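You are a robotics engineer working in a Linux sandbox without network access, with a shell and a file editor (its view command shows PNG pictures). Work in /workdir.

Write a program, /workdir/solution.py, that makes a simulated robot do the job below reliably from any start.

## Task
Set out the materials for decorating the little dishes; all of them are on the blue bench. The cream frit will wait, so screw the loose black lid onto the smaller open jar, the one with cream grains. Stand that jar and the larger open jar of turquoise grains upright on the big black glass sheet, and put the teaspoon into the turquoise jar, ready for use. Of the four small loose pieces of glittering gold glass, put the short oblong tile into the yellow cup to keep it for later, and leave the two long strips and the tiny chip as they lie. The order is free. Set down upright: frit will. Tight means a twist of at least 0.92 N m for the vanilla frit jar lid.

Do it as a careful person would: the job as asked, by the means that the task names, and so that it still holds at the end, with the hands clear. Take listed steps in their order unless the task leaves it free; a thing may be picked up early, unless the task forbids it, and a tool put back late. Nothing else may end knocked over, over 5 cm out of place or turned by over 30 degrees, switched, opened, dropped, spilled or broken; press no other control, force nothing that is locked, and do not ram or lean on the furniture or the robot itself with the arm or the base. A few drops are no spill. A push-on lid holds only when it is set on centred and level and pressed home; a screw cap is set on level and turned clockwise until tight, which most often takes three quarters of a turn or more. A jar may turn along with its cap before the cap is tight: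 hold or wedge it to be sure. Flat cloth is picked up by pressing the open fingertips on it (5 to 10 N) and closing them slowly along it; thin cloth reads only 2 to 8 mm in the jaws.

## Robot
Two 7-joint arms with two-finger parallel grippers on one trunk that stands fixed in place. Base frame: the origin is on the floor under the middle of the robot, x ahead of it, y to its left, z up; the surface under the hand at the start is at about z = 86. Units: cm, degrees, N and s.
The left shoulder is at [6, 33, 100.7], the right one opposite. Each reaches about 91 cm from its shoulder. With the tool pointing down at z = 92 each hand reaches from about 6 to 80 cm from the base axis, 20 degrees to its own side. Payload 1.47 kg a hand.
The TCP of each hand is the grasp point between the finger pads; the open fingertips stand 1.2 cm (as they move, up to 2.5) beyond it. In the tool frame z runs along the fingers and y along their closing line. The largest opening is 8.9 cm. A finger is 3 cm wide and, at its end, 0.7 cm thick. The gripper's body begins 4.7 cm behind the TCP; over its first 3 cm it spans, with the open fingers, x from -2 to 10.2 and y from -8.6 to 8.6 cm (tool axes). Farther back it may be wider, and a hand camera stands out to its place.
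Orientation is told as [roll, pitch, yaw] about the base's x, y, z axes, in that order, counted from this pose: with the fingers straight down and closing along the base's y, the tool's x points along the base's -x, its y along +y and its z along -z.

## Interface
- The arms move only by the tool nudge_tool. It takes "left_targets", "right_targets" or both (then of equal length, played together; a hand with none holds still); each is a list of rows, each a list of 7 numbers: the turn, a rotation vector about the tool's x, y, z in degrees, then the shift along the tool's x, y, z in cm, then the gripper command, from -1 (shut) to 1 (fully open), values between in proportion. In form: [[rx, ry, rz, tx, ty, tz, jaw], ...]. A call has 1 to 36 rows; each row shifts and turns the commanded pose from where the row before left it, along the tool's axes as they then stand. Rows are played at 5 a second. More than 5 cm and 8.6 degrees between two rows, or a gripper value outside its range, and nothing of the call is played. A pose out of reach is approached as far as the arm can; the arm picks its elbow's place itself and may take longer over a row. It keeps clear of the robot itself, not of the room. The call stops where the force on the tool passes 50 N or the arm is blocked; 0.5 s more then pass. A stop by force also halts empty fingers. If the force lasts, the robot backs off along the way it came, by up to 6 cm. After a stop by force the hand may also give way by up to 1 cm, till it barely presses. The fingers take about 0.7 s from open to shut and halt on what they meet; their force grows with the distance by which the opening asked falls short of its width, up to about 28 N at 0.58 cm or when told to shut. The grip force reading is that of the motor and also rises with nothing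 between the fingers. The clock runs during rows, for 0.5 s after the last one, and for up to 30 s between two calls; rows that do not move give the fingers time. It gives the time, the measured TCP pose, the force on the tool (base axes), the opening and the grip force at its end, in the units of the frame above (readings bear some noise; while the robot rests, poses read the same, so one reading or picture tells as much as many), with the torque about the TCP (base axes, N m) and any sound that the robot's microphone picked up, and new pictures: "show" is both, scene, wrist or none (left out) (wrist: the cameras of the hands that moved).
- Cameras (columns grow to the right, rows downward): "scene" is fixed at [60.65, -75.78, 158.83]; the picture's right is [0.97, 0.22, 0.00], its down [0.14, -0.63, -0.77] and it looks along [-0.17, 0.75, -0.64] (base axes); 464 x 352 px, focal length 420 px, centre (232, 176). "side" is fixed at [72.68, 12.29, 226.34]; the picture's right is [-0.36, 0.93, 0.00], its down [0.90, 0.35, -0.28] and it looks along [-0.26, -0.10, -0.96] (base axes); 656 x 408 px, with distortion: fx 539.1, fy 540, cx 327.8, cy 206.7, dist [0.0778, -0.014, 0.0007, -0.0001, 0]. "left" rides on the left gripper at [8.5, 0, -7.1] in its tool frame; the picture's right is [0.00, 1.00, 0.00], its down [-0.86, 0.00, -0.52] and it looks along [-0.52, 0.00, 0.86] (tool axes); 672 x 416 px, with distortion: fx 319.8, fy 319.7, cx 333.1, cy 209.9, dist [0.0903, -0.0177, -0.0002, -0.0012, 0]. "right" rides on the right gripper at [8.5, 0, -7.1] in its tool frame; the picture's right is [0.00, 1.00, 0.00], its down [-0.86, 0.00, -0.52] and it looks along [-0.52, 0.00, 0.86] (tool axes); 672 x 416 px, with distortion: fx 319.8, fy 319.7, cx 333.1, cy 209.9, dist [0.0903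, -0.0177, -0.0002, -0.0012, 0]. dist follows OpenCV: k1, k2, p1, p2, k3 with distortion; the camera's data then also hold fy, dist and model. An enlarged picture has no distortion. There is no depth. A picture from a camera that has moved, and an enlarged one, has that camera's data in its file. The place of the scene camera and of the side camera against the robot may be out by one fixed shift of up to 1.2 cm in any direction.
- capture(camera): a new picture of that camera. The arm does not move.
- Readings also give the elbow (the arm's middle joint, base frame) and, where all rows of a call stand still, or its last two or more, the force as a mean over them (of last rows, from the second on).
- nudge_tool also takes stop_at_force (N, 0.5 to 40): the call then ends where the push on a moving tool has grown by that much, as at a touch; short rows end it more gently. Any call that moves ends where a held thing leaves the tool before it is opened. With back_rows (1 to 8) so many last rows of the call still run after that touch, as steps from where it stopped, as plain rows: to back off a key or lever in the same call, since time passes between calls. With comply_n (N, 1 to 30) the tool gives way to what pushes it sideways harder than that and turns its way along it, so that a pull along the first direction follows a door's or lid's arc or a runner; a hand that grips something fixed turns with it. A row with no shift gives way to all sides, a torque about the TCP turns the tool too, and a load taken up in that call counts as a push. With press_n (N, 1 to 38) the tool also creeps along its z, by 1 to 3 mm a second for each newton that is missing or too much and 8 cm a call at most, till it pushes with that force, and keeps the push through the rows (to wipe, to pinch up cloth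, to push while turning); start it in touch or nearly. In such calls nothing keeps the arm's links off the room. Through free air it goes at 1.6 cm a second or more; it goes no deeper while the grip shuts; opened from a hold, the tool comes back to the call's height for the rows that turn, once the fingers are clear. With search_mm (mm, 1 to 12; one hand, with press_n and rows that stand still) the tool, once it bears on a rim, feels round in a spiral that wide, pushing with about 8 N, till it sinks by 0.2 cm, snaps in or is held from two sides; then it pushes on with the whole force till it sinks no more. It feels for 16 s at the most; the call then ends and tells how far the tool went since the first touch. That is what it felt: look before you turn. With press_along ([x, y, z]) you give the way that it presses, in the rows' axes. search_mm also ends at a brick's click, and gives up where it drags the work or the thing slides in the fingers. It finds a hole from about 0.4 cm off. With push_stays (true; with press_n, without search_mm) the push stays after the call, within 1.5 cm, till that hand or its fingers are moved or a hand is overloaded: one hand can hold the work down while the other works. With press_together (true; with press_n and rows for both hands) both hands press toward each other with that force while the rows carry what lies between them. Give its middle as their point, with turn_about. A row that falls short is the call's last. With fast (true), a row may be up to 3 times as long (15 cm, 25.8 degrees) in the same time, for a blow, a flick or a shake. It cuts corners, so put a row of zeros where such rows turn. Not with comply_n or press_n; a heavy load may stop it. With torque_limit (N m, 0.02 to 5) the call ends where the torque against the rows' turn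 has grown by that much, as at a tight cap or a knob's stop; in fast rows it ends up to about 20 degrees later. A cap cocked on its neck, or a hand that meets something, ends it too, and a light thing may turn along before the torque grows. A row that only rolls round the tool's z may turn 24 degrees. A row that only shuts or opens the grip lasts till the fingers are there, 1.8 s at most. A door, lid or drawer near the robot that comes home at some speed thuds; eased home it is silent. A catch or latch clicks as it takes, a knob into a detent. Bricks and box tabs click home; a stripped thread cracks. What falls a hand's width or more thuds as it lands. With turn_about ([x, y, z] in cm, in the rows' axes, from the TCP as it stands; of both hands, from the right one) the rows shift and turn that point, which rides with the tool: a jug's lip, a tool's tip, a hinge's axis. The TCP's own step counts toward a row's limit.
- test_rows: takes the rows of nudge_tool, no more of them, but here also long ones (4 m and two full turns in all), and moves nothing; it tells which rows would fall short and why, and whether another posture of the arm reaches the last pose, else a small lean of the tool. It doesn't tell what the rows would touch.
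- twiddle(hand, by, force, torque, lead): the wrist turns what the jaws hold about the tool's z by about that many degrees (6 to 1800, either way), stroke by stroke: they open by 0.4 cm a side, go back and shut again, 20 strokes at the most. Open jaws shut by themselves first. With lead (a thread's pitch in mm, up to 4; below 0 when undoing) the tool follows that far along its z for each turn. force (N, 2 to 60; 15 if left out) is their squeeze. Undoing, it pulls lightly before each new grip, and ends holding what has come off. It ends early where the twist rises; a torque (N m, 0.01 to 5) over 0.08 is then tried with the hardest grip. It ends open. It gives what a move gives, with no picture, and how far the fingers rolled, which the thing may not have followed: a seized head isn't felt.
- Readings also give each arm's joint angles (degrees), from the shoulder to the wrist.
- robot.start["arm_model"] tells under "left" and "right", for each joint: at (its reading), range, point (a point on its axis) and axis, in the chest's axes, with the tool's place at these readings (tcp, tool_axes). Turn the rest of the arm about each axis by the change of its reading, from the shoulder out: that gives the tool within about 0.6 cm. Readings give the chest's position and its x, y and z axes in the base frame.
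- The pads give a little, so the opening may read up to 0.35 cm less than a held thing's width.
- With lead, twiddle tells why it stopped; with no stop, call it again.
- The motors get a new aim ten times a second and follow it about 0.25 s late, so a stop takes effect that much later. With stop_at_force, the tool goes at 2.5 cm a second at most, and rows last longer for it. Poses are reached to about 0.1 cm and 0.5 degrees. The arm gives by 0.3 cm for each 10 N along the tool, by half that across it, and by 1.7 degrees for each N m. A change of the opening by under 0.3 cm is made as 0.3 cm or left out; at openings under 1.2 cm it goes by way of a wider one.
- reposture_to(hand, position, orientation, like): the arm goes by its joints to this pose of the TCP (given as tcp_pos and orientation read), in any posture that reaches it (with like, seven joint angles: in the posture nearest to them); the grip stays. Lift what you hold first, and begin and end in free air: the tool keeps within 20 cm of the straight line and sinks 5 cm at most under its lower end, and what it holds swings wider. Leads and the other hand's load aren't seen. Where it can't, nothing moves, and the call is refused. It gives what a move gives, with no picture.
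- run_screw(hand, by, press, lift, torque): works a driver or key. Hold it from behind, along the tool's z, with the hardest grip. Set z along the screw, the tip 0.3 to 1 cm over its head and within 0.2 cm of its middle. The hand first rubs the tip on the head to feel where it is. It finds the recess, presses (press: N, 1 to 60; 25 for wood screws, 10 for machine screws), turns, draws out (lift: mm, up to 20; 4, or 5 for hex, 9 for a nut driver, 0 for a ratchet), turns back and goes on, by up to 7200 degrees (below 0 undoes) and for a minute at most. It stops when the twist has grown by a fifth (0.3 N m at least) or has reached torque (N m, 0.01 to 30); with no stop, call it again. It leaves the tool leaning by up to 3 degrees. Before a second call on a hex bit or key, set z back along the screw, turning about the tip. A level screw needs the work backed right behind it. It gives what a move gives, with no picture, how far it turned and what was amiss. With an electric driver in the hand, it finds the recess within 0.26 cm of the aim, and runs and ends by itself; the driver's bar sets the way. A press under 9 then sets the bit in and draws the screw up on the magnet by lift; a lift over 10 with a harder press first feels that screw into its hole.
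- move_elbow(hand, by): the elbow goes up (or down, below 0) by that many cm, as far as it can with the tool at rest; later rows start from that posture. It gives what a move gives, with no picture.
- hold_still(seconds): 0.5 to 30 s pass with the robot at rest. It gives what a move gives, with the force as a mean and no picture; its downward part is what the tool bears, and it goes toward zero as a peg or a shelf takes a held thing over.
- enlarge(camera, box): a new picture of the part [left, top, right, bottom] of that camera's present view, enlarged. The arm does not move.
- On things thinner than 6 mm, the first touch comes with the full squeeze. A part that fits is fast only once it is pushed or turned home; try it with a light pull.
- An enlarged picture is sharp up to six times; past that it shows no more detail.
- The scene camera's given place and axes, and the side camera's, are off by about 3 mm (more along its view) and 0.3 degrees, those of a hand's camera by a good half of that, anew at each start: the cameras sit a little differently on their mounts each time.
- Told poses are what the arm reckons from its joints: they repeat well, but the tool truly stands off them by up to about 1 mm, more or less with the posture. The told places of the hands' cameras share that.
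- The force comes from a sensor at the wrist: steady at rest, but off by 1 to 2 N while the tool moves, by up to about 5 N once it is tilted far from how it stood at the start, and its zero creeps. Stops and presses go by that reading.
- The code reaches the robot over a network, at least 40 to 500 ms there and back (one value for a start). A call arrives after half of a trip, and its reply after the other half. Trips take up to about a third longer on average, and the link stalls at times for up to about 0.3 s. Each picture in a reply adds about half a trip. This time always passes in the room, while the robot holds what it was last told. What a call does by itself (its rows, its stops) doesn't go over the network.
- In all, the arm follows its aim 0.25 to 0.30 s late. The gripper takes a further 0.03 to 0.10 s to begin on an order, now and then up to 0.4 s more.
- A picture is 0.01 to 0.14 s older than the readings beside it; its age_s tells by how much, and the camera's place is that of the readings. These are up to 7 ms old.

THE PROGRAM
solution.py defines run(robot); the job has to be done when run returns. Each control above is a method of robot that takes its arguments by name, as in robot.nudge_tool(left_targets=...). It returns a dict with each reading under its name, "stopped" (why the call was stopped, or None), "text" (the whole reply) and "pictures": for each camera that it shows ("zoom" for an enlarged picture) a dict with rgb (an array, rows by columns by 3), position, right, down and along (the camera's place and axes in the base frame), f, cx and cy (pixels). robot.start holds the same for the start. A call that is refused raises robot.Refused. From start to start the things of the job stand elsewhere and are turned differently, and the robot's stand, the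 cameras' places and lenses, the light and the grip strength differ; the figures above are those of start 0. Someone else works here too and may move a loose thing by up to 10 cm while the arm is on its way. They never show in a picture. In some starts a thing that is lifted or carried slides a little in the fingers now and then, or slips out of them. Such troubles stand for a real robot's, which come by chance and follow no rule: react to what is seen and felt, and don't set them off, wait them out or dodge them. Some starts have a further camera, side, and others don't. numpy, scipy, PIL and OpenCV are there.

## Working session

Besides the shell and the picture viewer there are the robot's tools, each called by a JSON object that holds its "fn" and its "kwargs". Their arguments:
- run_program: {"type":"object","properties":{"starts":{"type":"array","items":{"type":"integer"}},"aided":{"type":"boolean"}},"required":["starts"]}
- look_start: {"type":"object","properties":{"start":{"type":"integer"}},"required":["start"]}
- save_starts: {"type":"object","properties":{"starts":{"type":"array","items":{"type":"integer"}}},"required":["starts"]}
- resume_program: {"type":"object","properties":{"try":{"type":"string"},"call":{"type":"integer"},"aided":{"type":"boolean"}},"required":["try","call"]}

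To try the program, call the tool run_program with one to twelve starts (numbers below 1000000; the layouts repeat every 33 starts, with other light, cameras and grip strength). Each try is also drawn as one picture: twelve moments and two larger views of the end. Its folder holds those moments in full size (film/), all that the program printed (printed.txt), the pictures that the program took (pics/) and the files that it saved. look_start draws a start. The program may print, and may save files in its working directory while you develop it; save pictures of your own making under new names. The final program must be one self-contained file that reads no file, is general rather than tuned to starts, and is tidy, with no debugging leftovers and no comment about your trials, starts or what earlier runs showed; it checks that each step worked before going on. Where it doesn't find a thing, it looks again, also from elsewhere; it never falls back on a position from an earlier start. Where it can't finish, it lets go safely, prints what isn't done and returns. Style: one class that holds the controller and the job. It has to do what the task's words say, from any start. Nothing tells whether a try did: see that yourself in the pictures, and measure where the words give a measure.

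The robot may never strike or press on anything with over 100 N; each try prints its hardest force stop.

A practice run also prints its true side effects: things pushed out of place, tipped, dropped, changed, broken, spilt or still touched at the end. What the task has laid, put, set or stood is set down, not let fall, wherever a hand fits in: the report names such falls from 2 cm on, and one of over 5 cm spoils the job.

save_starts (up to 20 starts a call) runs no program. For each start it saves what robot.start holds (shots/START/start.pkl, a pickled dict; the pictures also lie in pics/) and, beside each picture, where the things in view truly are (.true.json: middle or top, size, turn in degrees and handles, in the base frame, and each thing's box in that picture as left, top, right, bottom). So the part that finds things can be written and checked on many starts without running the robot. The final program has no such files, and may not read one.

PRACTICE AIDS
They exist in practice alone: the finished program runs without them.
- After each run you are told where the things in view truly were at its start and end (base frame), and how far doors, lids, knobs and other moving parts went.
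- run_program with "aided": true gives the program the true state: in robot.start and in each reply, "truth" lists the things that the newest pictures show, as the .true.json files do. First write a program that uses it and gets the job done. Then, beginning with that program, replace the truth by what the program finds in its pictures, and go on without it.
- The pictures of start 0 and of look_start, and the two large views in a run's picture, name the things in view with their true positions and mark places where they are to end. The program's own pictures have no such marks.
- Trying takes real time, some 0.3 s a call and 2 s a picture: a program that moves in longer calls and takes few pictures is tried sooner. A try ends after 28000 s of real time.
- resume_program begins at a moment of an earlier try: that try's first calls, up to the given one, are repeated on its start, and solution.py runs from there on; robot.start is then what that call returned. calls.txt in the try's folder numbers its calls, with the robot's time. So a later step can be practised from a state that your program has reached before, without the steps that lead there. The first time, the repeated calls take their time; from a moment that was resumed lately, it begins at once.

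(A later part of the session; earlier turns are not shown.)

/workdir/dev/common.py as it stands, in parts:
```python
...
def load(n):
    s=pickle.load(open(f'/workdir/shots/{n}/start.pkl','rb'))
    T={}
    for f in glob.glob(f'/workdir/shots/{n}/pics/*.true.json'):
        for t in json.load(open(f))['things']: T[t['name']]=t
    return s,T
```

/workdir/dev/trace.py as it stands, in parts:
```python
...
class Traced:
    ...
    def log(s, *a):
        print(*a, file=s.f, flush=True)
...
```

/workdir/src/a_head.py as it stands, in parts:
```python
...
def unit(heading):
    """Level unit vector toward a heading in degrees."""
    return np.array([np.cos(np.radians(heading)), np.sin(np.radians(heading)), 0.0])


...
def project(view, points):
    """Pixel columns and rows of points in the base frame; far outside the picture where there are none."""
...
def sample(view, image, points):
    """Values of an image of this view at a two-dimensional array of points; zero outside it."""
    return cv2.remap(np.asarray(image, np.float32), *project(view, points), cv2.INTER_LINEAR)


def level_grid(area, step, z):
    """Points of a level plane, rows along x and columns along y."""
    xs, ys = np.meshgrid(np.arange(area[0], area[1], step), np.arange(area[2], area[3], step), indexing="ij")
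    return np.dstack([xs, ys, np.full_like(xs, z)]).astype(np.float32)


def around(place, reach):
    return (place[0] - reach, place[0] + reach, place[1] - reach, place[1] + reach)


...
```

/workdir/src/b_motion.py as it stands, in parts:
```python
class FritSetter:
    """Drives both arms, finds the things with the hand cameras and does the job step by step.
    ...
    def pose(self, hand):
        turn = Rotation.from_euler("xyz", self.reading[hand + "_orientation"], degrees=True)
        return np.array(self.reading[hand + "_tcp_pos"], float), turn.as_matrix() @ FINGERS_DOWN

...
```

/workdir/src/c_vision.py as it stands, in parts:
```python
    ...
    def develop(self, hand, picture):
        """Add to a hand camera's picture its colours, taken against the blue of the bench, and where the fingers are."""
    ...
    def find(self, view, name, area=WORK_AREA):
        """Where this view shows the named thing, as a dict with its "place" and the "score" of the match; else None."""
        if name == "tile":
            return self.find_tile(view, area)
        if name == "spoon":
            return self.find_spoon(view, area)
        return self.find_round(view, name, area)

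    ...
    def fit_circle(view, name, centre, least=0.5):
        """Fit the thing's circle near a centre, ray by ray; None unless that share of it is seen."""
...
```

```bash
cd /workdir && grep -v "find " runs/012_start7/log.txt | cut -c1-260 | head -40; cat runs/012_start7/printed.txt; grep -v "find " runs/012_start1/log.txt | cut -c1-260 | sed -n 1,48p
```

```text
1 12.3 park>to_viewpoint>fly r n36 p=[37.84,-44.81,119.85] o=[-0.1,-0.3,90.0] F=[-0.3,0.0,-0.1] M=[-0.01,-0.04,0.0] w=8.89 g=0.0 q7=73 
2 14.5 park>to_viewpoint>fly r n7 p=[38.01,-50.04,120.07] o=[0.0,0.0,44.8] F=[0.1,-0.1,0.0] M=[0.02,0.02,0.0] w=8.89 g=0.0 q7=110 
3 16.0 keep_tile>set_jaws l n2 p=[34.78,17.99,124.84] o=[0.0,0.0,-0.1] F=[0.1,0.1,0.2] M=[0.0,0.03,-0.01] w=2.38 g=0.1 q7=-139 
4 20.0 locate>sight>fly l n16 p=[66.12,18.67,97.05] o=[-0.1,0.2,57.0] F=[-0.3,-0.2,0.2] M=[0.03,-0.04,-0.01] w=2.38 g=0.1 q7=-125 
5 keep_tile>locate>sight capture {'camera': 'left'} tile[66.3,18.7,86.4]/-123/0 cup[59.7,28.9,88.8]/-63/0 van[29.3,20.6,90.5]/-132/0 tur[44.2,-20.6,91.5]/66/0 spn[29.5,-9.1,86.7]/129/0 lid[41.0,19.0,86.8]/-90/0
6 26.6 locate>sight>fly l n26 p=[66.26,18.6,97.06] o=[0.1,0.2,-122.8] F=[0.0,0.0,0.1] M=[0.0,0.0,0.0] w=2.38 g=0.0 q7=46 
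7 keep_tile>locate>sight capture {'camera': 'left'} tile[66.3,18.7,86.4]/-123/0 cup[59.7,28.9,88.8]/-63/0 van[29.3,20.6,90.5]/-132/0 tur[44.2,-20.6,91.5]/66/0 spn[29.5,-9.1,86.7]/129/0 lid[41.0,19.0,86.8]/-90/0
8 29.7 keep_tile l n8 p=[66.75,19.36,90.23] o=[0.0,0.0,-122.9] F=[0.1,0.0,0.0] M=[0.01,0.03,-0.01] w=2.38 g=0.1 q7=42 
9 30.8 keep_tile>settle l n2 p=[66.8,19.31,90.23] o=[0.0,0.1,-122.9] F=[-0.1,-0.1,0.0] M=[0.02,-0.01,-0.01] w=2.38 g=0.1 q7=43 
10 34.1 keep_tile>touch_down l n17 p=[66.88,19.38,88.82] o=[0.0,0.1,-122.9] F=[0.3,0.0,0.5] M=[0.04,0.05,0.0] w=2.38 g=0.2 q7=42 STOP stopped in row 13 (left hand): the force on the tool changed by as much as was asked; the 
11 35.6 keep_tile>grasp>set_jaws l n2 p=[66.87,19.38,88.83] o=[0.0,0.1,-122.9] F=[0.2,-0.2,0.1] M=[0.04,0.05,0.0] w=1.79 g=28.0 q7=42 
12 36.6 keep_tile>grasp l n1 p=[66.87,19.38,88.83] o=[0.0,0.1,-122.9] F=[0.1,-0.2,0.1] M=[0.04,0.02,0.0] w=1.79 g=28.3 q7=42 
13 38.2 keep_tile l n4 p=[66.85,19.38,90.57] o=[0.0,0.1,-122.9] F=[0.0,0.2,-0.2] M=[-0.01,0.02,-0.01] w=1.79 g=28.8 q7=43 
14 40.6 locate>sight>fly l n8 p=[58.27,26.39,96.44] o=[0.2,-0.1,-124.6] F=[0.1,0.2,-0.2] M=[-0.01,0.02,-0.01] w=0.0 g=21.9 q7=32 STOP stopped in row 8 (left hand): the held thing left the tool; the commanded pose is now the 
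FREE HANDS
15 41.7 withdraw>release>set_jaws l n2 p=[58.26,26.37,96.44] o=[0.1,-0.1,-124.6] F=[0.2,0.0,-0.2] M=[0.0,0.04,-0.01] w=1.21 g=0.1 q7=32 
16 43.9 freed>free_hands>withdraw l n7 p=[58.29,26.44,106.99] o=[0.1,-0.1,-124.6] F=[-0.1,0.0,-0.4] M=[0.02,0.0,-0.03] w=1.21 g=0.0 q7=37 
17 45.2 keep_tile>set_jaws l n2 p=[58.28,26.44,106.98] o=[0.1,-0.1,-124.6] F=[0.0,-0.1,-0.4] M=[0.03,0.01,-0.03] w=2.42 g=0.1 q7=37 
FREE HANDS
FREE HANDS
camera error {'left': array([0.19383104, 0.03238674])}
Setback in keep_tile: the tile slipped out of the fingers
Setback in keep_tile: there is no room for the left hand
Setback in keep_tile: there is no room for the left hand
aborted
1 12.2 park>to_viewpoint>fly r n36 p=[37.62,-44.51,120.55] o=[0.0,-0.3,96.1] F=[-0.2,0.1,0.1] M=[-0.01,-0.03,0.0] w=8.88 g=0.1 q7=69 
2 14.6 park>to_viewpoint>fly r n8 p=[37.98,-50.02,120.19] o=[0.1,0.0,44.9] F=[-0.1,0.0,0.2] M=[0.0,-0.02,0.0] w=8.88 g=0.0 q7=111 
3 16.4 keep_tile>set_jaws l n2 p=[29.31,12.93,126.63] o=[0.0,0.0,0.0] F=[0.1,-0.2,0.1] M=[0.03,0.02,0.0] w=2.37 g=0.0 q7=-136 
4 20.6 locate>sight>fly l n17 p=[66.0,13.91,97.05] o=[0.1,0.0,54.8] F=[0.1,0.0,0.0] M=[-0.01,0.02,0.01] w=2.37 g=0.1 q7=-114 
5 keep_tile>locate>sight capture {'camera': 'left'} tile[66.3,13.7,86.4]/-123/0 cup[38.6,40.0,88.8]/88/0 van[35.0,3.8,90.5]/-54/0 tur[40.7,-19.1,91.5]/102/0 spn[38.2,-33.1,86.7]/136/0 lid[41.0,14.0,86.8]/-90/0
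6 27.1 locate>sight>fly l n26 p=[66.54,13.97,97.12] o=[0.1,-0.2,-122.9] F=[0.2,0.0,0.0] M=[0.0,0.04,-0.01] w=2.37 g=0.0 q7=58 
7 keep_tile>locate>sight capture {'camera': 'left'} tile[66.3,13.7,86.4]/-123/0 cup[38.6,40.0,88.8]/88/0 van[35.0,3.8,90.5]/-54/0 tur[40.7,-19.1,91.5]/102/0 spn[38.2,-33.1,86.7]/136/0 lid[41.0,14.0,86.8]/-90/0
8 30.2 keep_tile l n8 p=[66.91,14.71,90.26] o=[0.0,-0.2,-123.4] F=[0.2,0.0,0.1] M=[0.01,0.05,0.0] w=2.37 g=0.1 q7=55 
9 33.2 keep_tile>touch_down l n17 p=[66.96,14.71,88.89] o=[0.0,-0.2,-123.4] F=[-0.1,0.1,0.8] M=[0.01,0.01,0.01] w=2.37 g=0.0 q7=55 STOP stopped in row 12 (left hand): the force on the tool changed by as much as was asked; the 
10 34.8 keep_tile>grasp>set_jaws l n2 p=[66.96,14.71,88.9] o=[0.0,-0.2,-123.4] F=[0.1,-0.1,0.2] M=[0.0,0.03,0.0] w=1.81 g=28.4 q7=55 
11 35.8 keep_tile>grasp l n1 p=[66.97,14.71,88.9] o=[0.0,-0.2,-123.4] F=[0.1,0.0,0.2] M=[0.01,0.03,0.0] w=1.81 g=27.8 q7=55 
12 37.4 keep_tile l n4 p=[66.92,14.75,90.67] o=[0.0,-0.2,-123.4] F=[0.2,0.0,0.0] M=[0.0,0.03,-0.01] w=1.81 g=28.1 q7=55 
13 40.6 locate>sight>fly l n12 p=[36.8,37.72,96.47] o=[-0.2,0.3,-127.8] F=[0.0,-0.1,0.0] M=[0.02,0.01,-0.01] w=1.81 g=28.0 q7=75 
14 keep_tile>locate>sight capture {'camera': 'left'} tile[36.3,36.9,94.1]/-127/1 cup[38.6,40.0,88.8]/88/0 van[35.0,3.8,90.5]/-54/0 tur[40.7,-19.1,91.5]/102/0 spn[38.2,-33.1,86.7]/136/0 lid[41.0,14.0,86.8]/-90/0
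15 42.6 keep_tile l n4 p=[38.78,40.35,94.97] o=[-0.2,0.4,-127.7] F=[0.0,0.1,0.1] M=[-0.02,0.01,-0.01] w=1.81 g=27.9 q7=72 
16 46.7 keep_tile>touch_down l n17 p=[38.81,40.34,90.09] o=[-0.2,0.3,-127.7] F=[0.1,0.0,0.2] M=[-0.01,0.02,-0.01] w=1.81 g=28.2 q7=72 
17 48.1 keep_tile>release>set_jaws l n2 p=[38.83,40.34,90.12] o=[-0.2,0.3,-127.7] F=[0.0,0.0,0.6] M=[-0.01,0.01,-0.01] w=2.15 g=0.0 q7=72 
18 49.5 keep_tile l n3 p=[38.81,40.35,91.06] o=[-0.2,0.3,-127.7] F=[0.0,0.1,-0.1] M=[-0.01,0.02,-0.01] w=2.15 g=0.1 q7=72 
19 50.9 keep_tile>set_jaws l n2 p=[38.82,40.36,91.07] o=[-0.2,0.3,-127.7] F=[0.1,0.1,0.0] M=[-0.01,0.02,-0.01] w=1.33 g=0.0 q7=72 
20 53.5 keep_tile>withdraw l n9 p=[38.74,40.3,107.04] o=[-0.1,0.4,-127.7] F=[0.2,0.1,0.1] M=[-0.01,0.03,-0.01] w=1.33 g=0.1 q7=70 
21 55.1 locate>sight>fly l n4 p=[35.61,36.24,102.0] o=[-0.2,0.4,-127.7] F=[0.2,0.0,0.1] M=[0.01,0.04,0.0] w=1.33 g=0.0 q7=76 
22 keep_tile>locate>sight capture {'camera': 'left'} tile[38.4,39.7,86.5]/-127/0 cup[38.8,40.3,88.8]/88/0 van[35.0,3.8,90.5]/-54/0 tur[40.7,-19.1,91.5]/102/0 spn[38.2,-33.1,86.7]/136/0 lid[41.0,14.0,86.8]/-90/0
23 58.8 park>to_viewpoint>fly l n13 p=[38.0,50.02,120.07] o=[0.3,0.0,-45.2] F=[0.0,-0.2,0.1] M=[0.03,0.0,-0.01] w=1.33 g=0.0 q7=124 
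24 66.8 surveys>to_viewpoint>fly r n36 p=[35.46,-17.39,126.29] o=[-0.1,-0.1,-45.1] F=[-0.3,0.0,0.2] M=[0.0,-0.04,0.0] w=8.88 g=0.1 q7=-102 
25 69.0 surveys>to_viewpoint>fly r n7 p=[34.97,-12.02,127.36] o=[0.0,0.2,0.1] F=[-0.1,-0.1,0.2] M=[0.01,-0.01,0.01] w=8.88 g=0.0 q7=-142 
26 stand_turquoise>free_spots>surveys capture {'camera': 'right'} tile[38.4,39.7,86.5]/-127/0 cup[38.8,40.3,88.8]/88/0 van[35.0,3.8,90.5]/-54/0 tur[40.7,-19.1,91.5]/102/0 spn[38.2,-33.1,86.7]/136/0
27 72.8 carry>take_round>set_jaws r n2 p=[34.98,-12.03,127.35] o=[0.0,0.2,0.0] F=[-0.1,0.0,0.2] M=[0.0,-0.02,0.01] w=8.4 g=0.1 q7=-142 
28 79.0 locate>sight>fly r n27 p=[40.69,-19.32,105.54] o=[-0.2,-0.2,171.4] F=[-0.2,0.0,0.4] M=[0.01,-0.03,0.0] w=8.4 g=0.0 q7=31 
29 take_round>locate>sight capture {'camera': 'right'} tile[38.4,39.7,86.5]/-127/0 cup[38.8,40.3,88.8]/88/0 van[35.0,3.8,90.5]/-54/0 tur[40.7,-19.1,91.5]/102/0 spn[38.2,-33.1,86.7]/136/0 lid[41.0,14.0,86.8]/-90/0
30 85.7 locate>sight>fly r n26 p=[40.45,-19.11,105.5] o=[-0.1,0.1,-8.5] F=[0.0,0.1,0.2] M=[-0.02,0.02,0.0] w=8.4 g=0.1 q7=-140 
31 take_round>locate>sight capture {'camera': 'right'} tile[38.4,39.7,86.5]/-127/0 cup[38.8,40.3,88.8]/88/0 van[35.0,3.8,90.5]/-54/0 tur[40.7,-19.1,91.5]/102/0 spn[38.2,-33.1,86.7]/136/0 lid[41.0,14.0,86.8]/-90/0
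32 88.5 stand_turquoise>carry>take_round r n7 p=[40.52,-19.2,100.21] o=[-0.1,0.1,-8.5] F=[0.0,0.0,0.1] M=[0.0,0.01,0.01] w=8.4 g=0.0 q7=-139 
33 90.7 stand_turquoise>carry>take_round r n7 p=[40.55,-19.23,97.63] o=[-0.1,0.1,-8.5] F=[0.1,0.1,0.3] M=[-0.02,0.01,0.01] w=8.4 g=0.1 q7=-140 
34 92.3 take_round>grasp>set_jaws r n2 p=[40.57,-19.15,97.71] o=[-0.1,0.0,-8.5] F=[-0.5,-0.2,3.0] M=[-0.03,0.0,0.02] w=6.47 g=27.9 q7=-140 
35 93.3 carry>take_round>grasp r n1 p=[40.57,-19.15,97.71] o=[-0.1,0.0,-8.5] F=[-0.5,-0.2,2.9] M=[-0.03,-0.01,0.01] w=6.47 g=28.1 q7=-140 
36 94.8 stand_turquoise>carry r n4 p=[40.56,-19.18,99.48] o=[0.0,0.0,-8.5] F=[-0.2,0.1,0.0] M=[-0.02,-0.02,0.01] w=4.07 g=2.7 q7=-140 STOP stopped in row 4 (right hand): the held thing left the tool; the commanded pose is now the
FREE HANDS
37 96.4 withdraw>release>set_jaws r n2 p=[40.57,-19.16,99.46] o=[0.0,0.0,-8.5] F=[0.1,0.2,0.0] M=[-0.03,0.02,0.01] w=5.33 g=0.1 q7=-140 
38 98.4 freed>free_hands>withdraw r n6 p=[40.54,-19.2,106.94] o=[0.0,0.0,-8.5] F=[0.0,0.3,0.1] M=[-0.05,0.0,0.0] w=5.33 g=0.0 q7=-140 
39 100.8 surveys>to_viewpoint>fly r n8 p=[34.96,-12.0,126.95] o=[-0.1,0.1,0.1] F=[0.1,0.0,-0.1] M=[-0.01,0.02,0.01] w=5.33 g=0.1 q7=-141 
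40 stand_turquoise>free_spots>surveys capture {'camera': 'right'} tile[38.4,39.7,86.5]/-127/0 cup[38.8,40.3,88.8]/88/0 van[35.0,3.8,90.5]/-54/0 tur[40.7,-19.3,91.5]/100/0 spn[38.2,-33.1,86.7]/136/0
41 104.6 carry>take_round>set_jaws r n2 p=[34.96,-12.01,126.95] o=[-0.1,0.1,0.1] F=[0.1,0.2,-0.1] M=[-0.02,0.01,0.0] w=8.4 g=0.1 q7=-141 
42 106.9 locate>sight>fly r n8 p=[40.5,-19.49,105.24] o=[0.0,0.1,-8.6] F=[0.1,0.4,0.3] M=[-0.06,0.02,0.0] w=8.4 g=0.1 q7=-140 
43 take_round>locate>sight capture {'camera': 'right'} tile[38.4,39.7,86.5]/-127/0 cup[38.8,40.3,88.8]/88/0 van[35.0,3.8,90.5]/-54/0 tur[40.7,-19.3,91.5]/100/0 spn[38.2,-33.1,86.7]/136/0 lid[41.0,14.0,86.8]/-90/0
44 109.8 stand_turquoise>carry>take_round r n7 p=[40.5,-19.47,99.93] o=[0.0,0.1,-8.6] F=[0.2,0.2,0.3] M=[-0.04,0.03,0.0] w=8.4 g=0.1 q7=-140 
45 112.0 stand_turquoise>carry>take_round r n7 p=[40.52,-19.48,97.34] o=[0.0,0.1,-8.6] F=[0.0,0.2,0.2] M=[-0.04,0.0,0.01] w=8.4 g=0.1 q7=-140 
46 113.6 take_round>grasp>set_jaws r n2 p=[40.52,-19.4,97.42] o=[-0.2,0.0,-8.5] F=[0.1,1.0,2.8] M=[-0.09,0.07,0.0] w=6.44 g=28.3 q7=-140 
47 114.5 carry>take_round>grasp r n1 p=[40.52,-19.4,97.42] o=[-0.1,0.0,-8.5] F=[0.2,1.0,2.9] M=[-0.09,0.08,0.0] w=6.44 g=27.7 q7=-140 
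```

```bash
cd /workdir && awk '/^70 /,/^85 /' runs/012_start1/log.txt | grep -E "^[0-9]|find (lid|vanilla)" | cut -c1-200; tail -1 runs/012_start1/log.txt; echo; awk '/^58 /,/^95 /' runs/012_start26/log.txt | grep -E "^[0-9]|find (lid|vanilla)" | cut -c1-250;  tail -1 runs/012_start26/log.txt
```

```text
70 179.1 start_lid>take_round>set_jaws l n2 p=[38.0,50.0,120.05] o=[0.3,0.0,-45.3] F=[0.4,-0.2,0.4] M=[0.03,0.07,-0.01] w=8.51 g=0.1 q7=124 
71 183.0 locate>sight>fly l n16 p=[40.81,14.1,97.52] o=[0.1,0.0,-78.7] F=[0.2,-0.2,0.3] M=[0.04,0.05,0.0] w=8.51 g=0.1 q7=134 
72 take_round>locate>sight capture {'camera': 'left'} tile[38.4,39.7,86.5]/-127/0 cup[38.8,40.3,88.8]/88/0 van[35.0,3.8,90.5]/-54/0 tur[59.1,-15.1,91.8]/99/0 spn[60.3,-16.7,95.0]/129/72 lid[41.0,14.0,
        find lid {'place': [41.04, 14.19], 'score': 0.83, 'grown': -0.02}
        find vanilla None
        find lid {'place': [41.04, 14.19], 'score': 0.83, 'grown': -0.02}
73 189.3 locate>sight>fly l n25 p=[40.99,14.28,97.55] o=[-0.3,-0.4,101.1] F=[0.2,-0.2,0.3] M=[0.02,0.04,0.0] w=8.51 g=0.0 q7=-39 
74 take_round>locate>sight capture {'camera': 'left'} tile[38.4,39.7,86.5]/-127/0 cup[38.8,40.3,88.8]/88/0 van[35.0,3.8,90.5]/-54/0 tur[59.1,-15.1,91.8]/99/0 spn[60.3,-16.7,95.0]/129/72 lid[41.0,14.0,
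        find lid {'place': [41.06, 14.07], 'score': 0.81, 'grown': -0.04}
        find vanilla None
        find lid {'place': [41.06, 14.07], 'score': 0.82, 'grown': -0.04}
75 192.1 start_lid>take_round l n8 p=[41.0,14.23,90.74] o=[-0.3,-0.1,101.1] F=[0.4,-0.4,0.4] M=[0.06,0.07,0.0] w=8.51 g=0.2 q7=-42 
76 194.3 start_lid>take_round l n7 p=[41.01,14.27,88.15] o=[-0.3,-0.2,101.1] F=[0.1,-0.4,0.5] M=[0.07,0.02,0.0] w=8.51 g=0.1 q7=-44 
77 195.9 take_round>grasp>set_jaws l n2 p=[41.01,14.26,88.17] o=[-0.3,-0.1,101.1] F=[0.1,-0.4,0.5] M=[0.07,0.03,-0.01] w=6.7 g=27.5 q7=-44 
78 196.8 start_lid>take_round>grasp l n1 p=[41.01,14.26,88.17] o=[-0.3,-0.1,101.1] F=[0.1,-0.3,0.5] M=[0.04,0.02,0.0] w=6.7 g=28.0 q7=-44 
79 198.4 start_lid l n4 p=[40.97,14.25,89.98] o=[-0.3,-0.1,101.1] F=[0.2,-0.2,0.2] M=[0.04,0.03,-0.01] w=6.7 g=27.7 q7=-42 
80 201.2 locate>sight>fly l n10 p=[33.48,8.74,98.61] o=[-0.4,-0.2,104.5] F=[0.4,-0.2,0.4] M=[0.04,0.07,0.0] w=6.7 g=27.3 q7=-23 
81 start_lid>locate>sight capture {'camera': 'left'} tile[38.4,39.7,86.5]/-127/0 cup[38.8,40.3,88.8]/88/0 van[35.0,3.8,90.5]/-54/0 tur[59.1,-15.1,91.8]/99/0 spn[60.3,-16.7,95.0]/129/72 lid[33.6,8.5,97
        find vanilla {'place': [35.03, 3.97], 'score': 0.81, 'grown': 0.03}
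        find vanilla {'place': [35.04, 3.97], 'score': 0.81, 'grown': 0.03}
82 207.4 locate>sight>fly l n25 p=[36.21,-0.8,98.53] o=[0.5,-0.1,-75.8] F=[0.1,0.0,0.2] M=[0.0,0.03,0.0] w=6.7 g=27.6 q7=153 
83 start_lid>locate>sight capture {'camera': 'left'} tile[38.4,39.7,86.5]/-127/0 cup[38.8,40.3,88.8]/88/0 van[35.0,3.8,90.5]/-54/0 tur[59.1,-15.1,91.8]/99/0 spn[60.3,-16.7,95.0]/129/72 lid[36.1,-0.6,9
        find vanilla {'place': [35.11, 3.81], 'score': 0.9, 'grown': 0.01}
        find vanilla {'place': [35.1, 3.81], 'score': 0.9, 'grown': 0.01}
84 209.6 start_lid>seat_lid l n5 p=[34.93,3.84,98.62] o=[0.4,0.3,-75.4] F=[0.3,-0.2,0.4] M=[0.03,0.05,-0.01] w=6.7 g=27.9 q7=152 
85 211.2 start_lid>seat_lid l n4 p=[34.92,3.89,97.48] o=[0.4,0.3,-75.4] F=[0.1,0.0,0.4] M=[0.0,0.02,-0.01] w=6.7 g=27.8 q7=152 
camera error {'left': array([-0.1192962 , -0.06499094]), 'right': array([-0.1170694 , -0.05445999])}

58 144.0 park>to_viewpoint>fly r n17 p=[37.9,-50.06,119.77] o=[0.2,-0.2,44.8] F=[0.1,0.4,-0.1] M=[-0.06,0.02,0.0] w=1.6 g=0.1 q7=123 
59 145.6 start_lid>take_round>set_jaws l n2 p=[37.86,49.93,120.04] o=[0.3,0.0,-45.0] F=[0.3,-0.2,-0.3] M=[0.04,0.05,0.0] w=8.56 g=0.0 q7=81 
60 149.3 locate>sight>fly l n16 p=[45.76,14.21,97.52] o=[0.5,-0.1,-45.5] F=[0.1,-0.3,-0.2] M=[0.05,0.02,0.01] w=8.56 g=0.2 q7=113 
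61 take_round>locate>sight capture {'camera': 'left'} tile[45.9,36.1,86.5]/-128/0 cup[46.1,36.5,88.8]/-116/0 van[50.5,0.6,90.5]/44/0 tur[63.8,-14.4,91.8]/-69/0 spn[63.0,-12.5,95.4]/-71/72 lid[46.0,14.0,86.8]/-90/0
        find lid {'place': [46.09, 14.09], 'score': 0.88, 'grown': 0.04}
        find vanilla None
        find lid {'place': [46.1, 14.09], 'score': 0.87, 'grown': 0.04}
62 154.9 locate>sight>fly l n24 p=[46.08,14.12,97.51] o=[-0.1,0.2,144.8] F=[0.1,-0.3,-0.3] M=[0.05,0.02,0.0] w=8.56 g=0.0 q7=-42 
63 take_round>locate>sight capture {'camera': 'left'} tile[45.9,36.1,86.5]/-128/0 cup[46.1,36.5,88.8]/-116/0 van[50.5,0.6,90.5]/44/0 tur[63.8,-14.4,91.8]/-69/0 spn[63.0,-12.5,95.4]/-71/72 lid[46.0,14.0,86.8]/-90/0
        find lid {'place': [46.11, 14.05], 'score': 0.91, 'grown': 0.02}
        find vanilla None
        find lid {'place': [46.11, 14.04], 'score': 0.92, 'grown': 0.02}
64 157.3 start_lid>take_round l n8 p=[46.0,14.14,90.72] o=[-0.1,0.2,144.9] F=[0.3,-0.2,-0.4] M=[0.03,0.05,0.0] w=8.56 g=0.1 q7=-44 
65 159.3 start_lid>take_round l n7 p=[46.08,14.13,88.15] o=[-0.1,0.2,144.9] F=[0.2,-0.2,-0.3] M=[0.04,0.02,0.0] w=8.56 g=0.1 q7=-45 
66 160.6 take_round>grasp>set_jaws l n2 p=[46.08,14.13,88.16] o=[-0.1,0.2,144.9] F=[0.3,-0.1,-0.3] M=[0.02,0.04,0.01] w=6.6 g=28.2 q7=-45 
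67 161.4 start_lid>take_round>grasp l n1 p=[46.08,14.13,88.16] o=[-0.1,0.2,144.9] F=[0.1,-0.2,-0.3] M=[0.04,0.02,0.01] w=6.6 g=28.1 q7=-45 
68 162.8 start_lid l n4 p=[46.07,14.17,90.01] o=[-0.1,0.2,144.9] F=[-0.1,-0.4,-0.2] M=[0.06,-0.01,0.0] w=6.6 g=26.7 q7=-44 
69 165.7 locate>sight>fly l n12 p=[48.47,5.32,98.66] o=[-0.3,-0.2,114.3] F=[0.3,-0.3,-0.4] M=[0.05,0.04,0.01] w=6.6 g=28.0 q7=-58 
70 start_lid>locate>sight capture {'camera': 'left'} tile[45.9,36.1,86.5]/-128/0 cup[46.1,36.5,88.8]/-116/0 van[50.5,0.6,90.5]/44/0 tur[63.8,-14.4,91.8]/-69/0 spn[63.0,-12.5,95.4]/-71/72 lid[48.4,5.3,97.3]/-120/0
        find vanilla {'place': [50.62, 0.69], 'score': 0.68, 'grown': 0.05}
        find vanilla {'place': [50.62, 0.7], 'score': 0.7, 'grown': 0.05}
71 171.5 locate>sight>fly l n25 p=[52.54,-3.8,98.62] o=[0.3,0.1,-66.2] F=[0.0,-0.3,-0.2] M=[0.05,0.01,0.0] w=6.6 g=27.5 q7=120 
72 start_lid>locate>sight capture {'camera': 'left'} tile[45.9,36.1,86.5]/-128/0 cup[46.1,36.5,88.8]/-116/0 van[50.5,0.6,90.5]/44/0 tur[63.8,-14.4,91.8]/-69/0 spn[63.0,-12.5,95.4]/-72/72 lid[52.5,-3.8,97.3]/59/1
        find vanilla {'place': [50.57, 0.62], 'score': 0.87, 'grown': 0.08}
        find vanilla {'place': [50.57, 0.62], 'score': 0.86, 'grown': 0.08}
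73 173.2 start_lid>seat_lid l n5 p=[50.48,0.66,98.61] o=[0.3,0.1,-66.2] F=[0.6,-0.3,-0.4] M=[0.07,0.08,0.0] w=6.6 g=27.5 q7=113 
74 174.6 start_lid>seat_lid l n4 p=[50.49,0.69,97.45] o=[0.3,0.1,-66.2] F=[0.4,-0.2,-0.5] M=[0.04,0.06,0.01] w=6.6 g=27.4 q7=112 
75 175.6 start_lid>seat_lid>settle l n2 p=[50.66,0.62,97.46] o=[0.3,0.1,-66.2] F=[0.3,-0.5,-0.6] M=[0.07,0.05,0.01] w=6.6 g=28.1 q7=113 
76 176.9 start_lid>seat_lid>touch_down l n15 p=[50.68,0.63,97.21] o=[0.3,0.1,-66.2] F=[0.4,-0.4,0.0] M=[0.06,0.04,0.01] w=6.6 g=27.9 q7=112 STOP stopped in row 4 (left hand): the force on the tool changed by as much as was asked; the c
77 178.1 start_lid>seat_lid l n3 p=[50.68,0.63,97.2] o=[0.2,0.1,-66.2] F=[0.4,-0.3,2.1] M=[0.02,0.1,0.01] w=6.6 g=27.6 q7=112 
78 179.2 start_lid>seat_lid l n3 p=[50.65,0.66,97.61] o=[0.1,0.1,-65.9] F=[0.2,-0.3,-0.6] M=[0.06,0.03,0.0] w=6.6 g=27.8 q7=113 
79 180.2 start_lid>seat_lid l n2 p=[50.6,0.56,97.61] o=[0.1,0.1,-65.9] F=[0.2,-0.3,-0.6] M=[0.05,0.03,0.0] w=6.6 g=28.2 q7=113 
80 181.2 start_lid>seat_lid>settle l n2 p=[50.48,0.51,97.58] o=[0.1,0.1,-65.9] F=[0.1,-0.5,-0.6] M=[0.08,0.02,0.0] w=6.6 g=27.9 q7=113 
81 182.8 start_lid>seat_lid>touch_down l n15 p=[50.5,0.53,97.14] o=[0.2,0.1,-65.9] F=[0.3,-0.7,0.4] M=[0.1,0.05,0.0] w=6.6 g=27.6 q7=113 STOP stopped in row 6 (left hand): the force on the tool changed by as much as was asked; the c
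82 184.0 start_lid>seat_lid l n3 p=[50.53,0.56,96.92] o=[-0.2,-0.2,-65.9] F=[0.2,-0.1,-0.4] M=[0.07,0.01,0.0] w=6.6 g=27.8 q7=113 
83 185.2 start_lid>seat_lid l n3 p=[50.48,0.56,97.57] o=[-0.2,-0.2,-65.9] F=[0.3,-0.3,-0.5] M=[0.05,0.05,0.0] w=6.6 g=27.8 q7=113 
84 186.2 start_lid>seat_lid l n2 p=[50.57,0.52,97.59] o=[-0.2,-0.2,-65.9] F=[0.3,-0.3,-0.5] M=[0.04,0.04,0.0] w=6.6 g=27.7 q7=113 
85 187.8 start_lid>seat_lid>touch_down l n15 p=[50.59,0.53,97.17] o=[-0.2,-0.1,-65.9] F=[0.2,-0.3,0.3] M=[0.08,0.03,0.0] w=6.6 g=27.8 q7=113 STOP stopped in row 5 (left hand): the force on the tool changed by as much as was asked; the c
86 188.9 start_lid>seat_lid l n3 p=[50.59,0.54,97.16] o=[-0.1,-0.1,-65.9] F=[0.3,-0.5,2.3] M=[0.13,0.04,0.0] w=6.6 g=27.4 q7=113 
87 190.1 start_lid>seat_lid l n3 p=[50.58,0.56,97.62] o=[-0.2,-0.2,-65.9] F=[0.1,-0.3,-0.6] M=[0.05,0.02,0.0] w=6.6 g=27.9 q7=113 
88 191.1 start_lid>seat_lid l n2 p=[50.58,0.56,97.63] o=[-0.2,-0.2,-65.9] F=[0.2,-0.4,-0.5] M=[0.06,0.03,0.0] w=6.6 g=27.9 q7=113 
89 192.1 start_lid>seat_lid>settle l n2 p=[50.61,0.65,97.62] o=[-0.2,-0.2,-65.9] F=[0.1,-0.3,-0.5] M=[0.05,0.02,0.0] w=6.6 g=27.6 q7=113 
90 194.8 start_lid>seat_lid>touch_down l n15 p=[50.63,0.57,96.21] o=[-0.2,-0.2,-65.9] F=[0.7,-0.7,0.2] M=[0.1,0.06,0.0] w=6.6 g=28.3 q7=113 STOP stopped in row 11 (left hand): the force on the tool changed by as much as was asked; the 
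91 205.3 start_lid l n36 p=[50.74,0.64,96.06] o=[-0.4,-0.1,31.6] F=[0.9,-0.5,0.8] M=[0.03,-0.02,0.0] w=6.6 g=28.0 q7=-130 STOP stopped in row 36 (left hand): the torque grew by the amount asked; the commanded pose is 
92 206.3 start_lid>release>set_jaws l n2 p=[50.71,0.63,96.01] o=[0.1,0.1,31.6] F=[-0.1,-0.4,-0.3] M=[0.07,-0.01,0.0] w=7.8 g=0.0 q7=-130 
93 207.8 locate>sight>fly l n5 p=[50.61,0.67,105.44] o=[0.1,0.1,31.6] F=[-0.1,-0.4,-0.3] M=[0.06,-0.03,0.0] w=7.8 g=0.1 q7=-128 
94 tighten_lid>locate>sight capture {'camera': 'left'} tile[45.9,36.1,86.5]/-128/0 cup[46.1,36.5,88.8]/-116/0 van[50.8,0.6,90.5]/-54/0 tur[63.8,-14.4,91.8]/-69/0 spn[63.0,-12.5,95.4]/-71/72 lid[50.8,0.6,94.7]/157/0
95 215.8 park>to_viewpoint>fly l n36 p=[38.57,47.36,119.15] o=[0.1,-0.1,-59.7] F=[0.1,-0.3,-0.3] M=[0.06,0.0,0.0] w=7.8 g=0.1 q7=60 
camera error {'left': array([ 0.05433634, -0.08215527]), 'right': array([-0.04877594,  0.00817672])}
```

```bash
cd /workdir && cat dev/m.py dev/common.py; python3 - <<'E'
import pickle, numpy as np
from PIL import Image
ims=[pickle.load(open(f,'rb'))['pic']['rgb'] for f in ('runs/012_start1/v022_left.pkl','runs/012_start26/v023_left.pkl','runs/012_start1/v014_left.pkl','runs/012_start1/v083_left.pkl')]
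import os; os.makedirs('/tmp/v',exist_ok=True)
Image.fromarray(np.vstack([np.hstack(ims[:2]),np.hstack(ims[2:])]).astype(np.uint8)).save('/tmp/v/a.png')
E
nproc; free -g | head -2
```

```text
import cv2,sys,numpy as np
def m(files,out='/tmp/v/a.png',cols=2,W=672,H=416):
    ims=[]
    for f in files:
        im=cv2.imread(f) if isinstance(f,str) else f
        k=min(W/im.shape[1],H/im.shape[0]); 
        if abs(k-1)>0.03: im=cv2.resize(im,None,fx=k,fy=k,interpolation=cv2.INTER_AREA if k<1 else cv2.INTER_CUBIC)
        can=np.zeros((H,W,3),np.uint8); im=im[:H,:W]; can[:im.shape[0],:im.shape[1]]=im
        if isinstance(f,str): cv2.putText(can,f.split('/')[-1],(5,15),0,0.5,(0,255,255),1)
        ims.append(can)
    while len(ims)%cols: ims.append(np.zeros_like(ims[0]))
    cv2.imwrite(out,np.vstack([np.hstack(ims[i:i+cols]) for i in range(0,len(ims),cols)]))
if __name__=='__main__': m(sys.argv[2:],'/tmp/v/'+sys.argv[1]+'.png')
import pickle, json, glob, numpy as np
def load(n):
    s=pickle.load(open(f'/workdir/shots/{n}/start.pkl','rb'))
    T={}
    for f in glob.glob(f'/workdir/shots/{n}/pics/*.true.json'):
        for t in json.load(open(f))['things']: T[t['name']]=t
    return s,T
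2
               total        used        free      shared  buff/cache   available
Mem:               3           0           3           0           0           3
```

View /tmp/v/a.png

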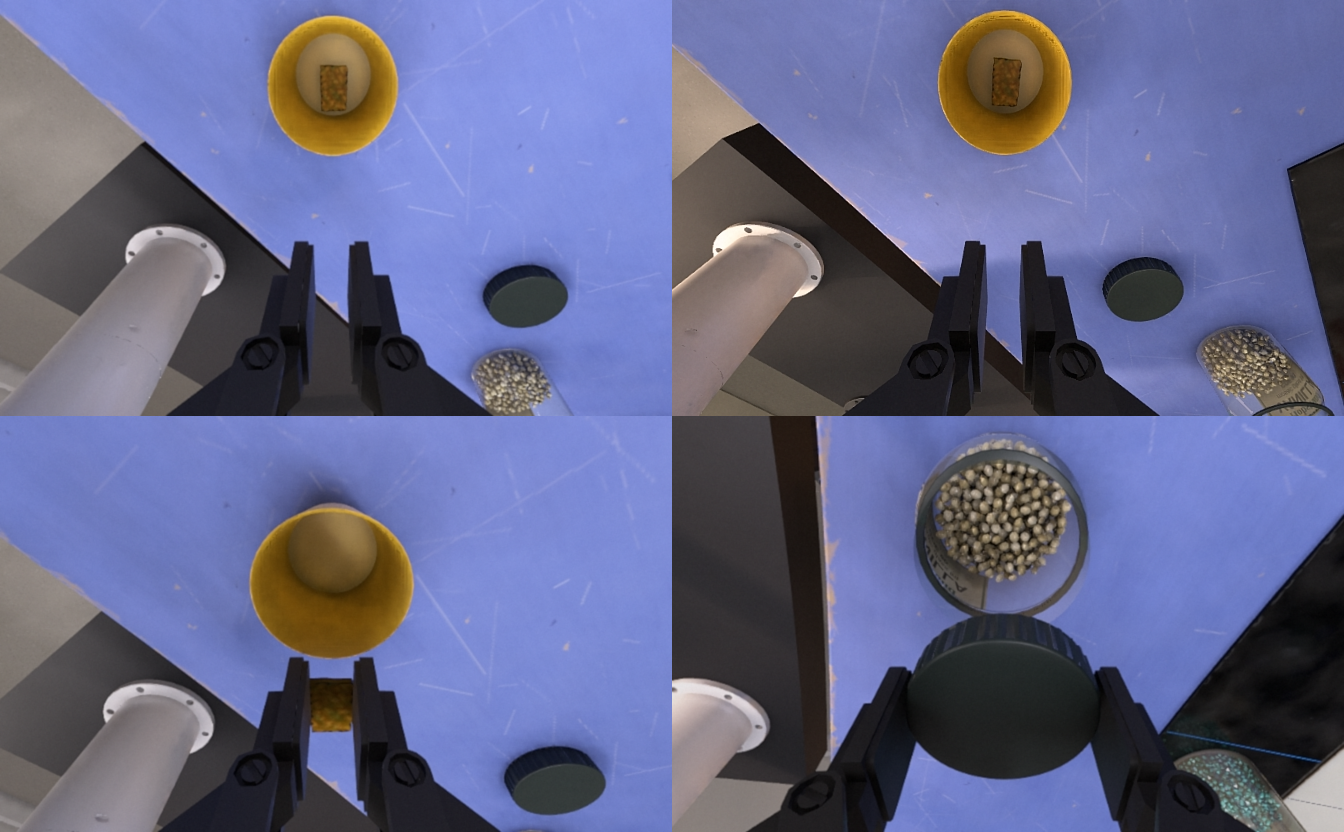

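```bash
cd /workdir && cat > dev/pk.py <<'E'
import pickle, sys, numpy as np, cv2
sys.path.insert(0,'/workdir')
import importlib.util
def module():
    import types
    m=types.ModuleType('sol')
    src=''.join(open('/workdir/src/'+f).read() for f in ('a_head.py','b_motion.py','c_vision.py','d_job.py'))
    exec(compile(src,'sol','exec'),m.__dict__); return m
S=module()
class R: pass
def view(f, err=True):
    d=pickle.load(open(f,'rb')); r=R(); r.start=d['rep']; j=S.FritSetter(r)
    j.bench_colour=d['bench']; j.held=d['held']
    if err: j.camera_error=d['err']
    return j, j.develop(d['hand'], d['pic']), d
E
python3 - <<'E'
import sys; sys.path.insert(0,'dev')
from pk import *
for f,c in (('runs/012_start1/v022_left.pkl',(38.8,40.3)),('runs/012_start26/v023_left.pkl',(46.1,36.5)),('runs/012_start1/v014_left.pkl',(38.6,40.0)),('runs/012_start26/v015_left.pkl',(46.1,36.5))):
    j,v,d=view(f); cup=j.find(v,'cup',S.around(c,5)); 
    g=S.level_grid(S.around(cup['place'],2.5),0.05,86.5); r=np.hypot(*(g[...,:2]-cup['place']).transpose(2,0,1))
    col=S.sample(v,v['colour'],g); red=np.log(col[...,0]/col[...,2])[r<1.8]; l=np.log(col[...,2])[r<1.8]
    print(cup, np.percentile(red,[5,25,50,70,80,95]).round(2), np.percentile(l,[5,25,50,75,95]).round(2))
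for f in ('runs/012_start1/v081_left.pkl','runs/012_start1/v083_left.pkl','runs/012_start26/v070_left.pkl','runs/012_start26/v072_left.pkl'):
    j,v,d=view(f); p,ax=j.pose('left')
    for dz in (-0.65,-0.55,-0.45):
        r=j.fit_circle(v,'lid',p+[0,0,dz],least=0.2)
        print(dz, r and (((np.r_[r['place'],p[2]]-p)@ax).round(2), round(r['score'],2), round(r['grown'],2)), end=' | ')
    print()
E
```

```text
{'place': array([38.7940308 , 40.39475044]), 'score': 0.7790716290473938, 'grown': np.float64(0.03746908567267573)} [1.07 1.12 1.23 1.73 1.79 1.91] [-2.14 -1.93 -1.23 -0.98 -0.81]
{'place': array([46.171982  , 36.62509345]), 'score': 0.7595776915550232, 'grown': np.float64(0.09576906582451748)} [1.07 1.12 1.26 1.67 1.74 1.93] [-2.24 -1.97 -1.44 -1.08 -0.87]
{'place': array([38.67676603, 40.14136873]), 'score': 0.8333333333333334, 'grown': np.float64(0.012189172323194466)} [1.17 1.27 1.39 1.43 1.47 1.55] [-1.78 -1.61 -1.49 -1.2  -0.95]
{'place': array([46.19810428, 36.56769971]), 'score': 0.8444444444444444, 'grown': np.float64(0.10639934725406981)} [1.2  1.3  1.36 1.42 1.48 1.59] [-1.89 -1.69 -1.55 -1.36 -1.03]
-0.65 (array([ 0.16, -0.14,  0.  ]), 0.48, np.float64(-0.03)) | -0.55 (array([ 0.27, -0.12, -0.  ]), 0.48, np.float64(-0.07)) | -0.45 (array([ 0.38, -0.02, -0.  ]), 0.36, np.float64(-0.07)) | 
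-0.65 (array([0.3 , 0.12, 0.  ]), 0.53, np.float64(-0.05)) | -0.55 (array([0.43, 0.11, 0.  ]), 0.49, np.float64(-0.08)) | -0.45 None | 
-0.65 (array([-0.33, -0.11,  0.  ]), 0.49, np.float64(0.04)) | -0.55 (array([-0.2 , -0.12,  0.  ]), 0.41, np.float64(0.01)) | -0.45 (array([ 0.01, -0.11,  0.  ]), 0.46, np.float64(0.04)) | 
-0.65 (array([-0.31,  0.07, -0.  ]), 0.52, np.float64(0.03)) | -0.55 (array([-0.18,  0.07,  0.  ]), 0.51, np.float64(0.0)) | -0.45 (array([-0.06,  0.08,  0.  ]), 0.54, np.float64(-0.03)) | 
```

```bash
cd /workdir && python3 - <<'E'
import sys; sys.path.insert(0,'dev')
from pk import *
ims=[]
for f in ('runs/012_start1/v081_left.pkl','runs/012_start1/v083_left.pkl','runs/012_start26/v070_left.pkl','runs/012_start26/v072_left.pkl'):
    j,v,d=view(f); p,ax=j.pose('left')
    print(((np.array(d['pic']['position'])-p)@ax).round(3), (np.array([d['pic'][k] for k in ('right','down','along')])@ax).round(4).tolist(), d['pic'].get('age_s'))
    im=cv2.resize(np.uint8(np.clip(np.float32(d['pic']['rgb'][170:400,190:480])*1.6,0,255)),None,fx=2.2,fy=2.2,interpolation=cv2.INTER_CUBIC)
    pts=np.array([p+[0,0,-0.55]+3.28*S.unit(a) for a in range(0,360,10)]); u,w=S.project(v,pts)
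    for a,b in zip(u,w): cv2.circle(im,(int((a-190+.5)*2.2),int((b-170+.5)*2.2)),1,(255,0,0),-1)
    ims.append(im[...,::-1])
cv2.imwrite('/tmp/v/a.png',np.vstack([np.hstack(ims[:2]),np.hstack(ims[2:])]))
E
```

```text
[ 8.489 -0.099 -7.069] [[-0.0014, 1.0, 0.0004], [-0.8553, -0.001, -0.5181], [-0.5181, -0.001, 0.8553]] 0.035
[ 8.569  0.067 -7.065] [[-0.0014, 1.0001, 0.0001], [-0.857, -0.0012, -0.5154], [-0.5154, -0.0009, 0.8569]] 0.026
[ 8.536 -0.067 -7.06 ] [[0.001, 1.0, 0.0008], [-0.8551, 0.0012, -0.5183], [-0.5183, -0.0001, 0.8551]] 0.043
[ 8.48   0.067 -7.055] [[0.0009, 1.0, -0.0012], [-0.8561, 0.0002, -0.5169], [-0.5169, 0.0014, 0.856]] 0.039
```

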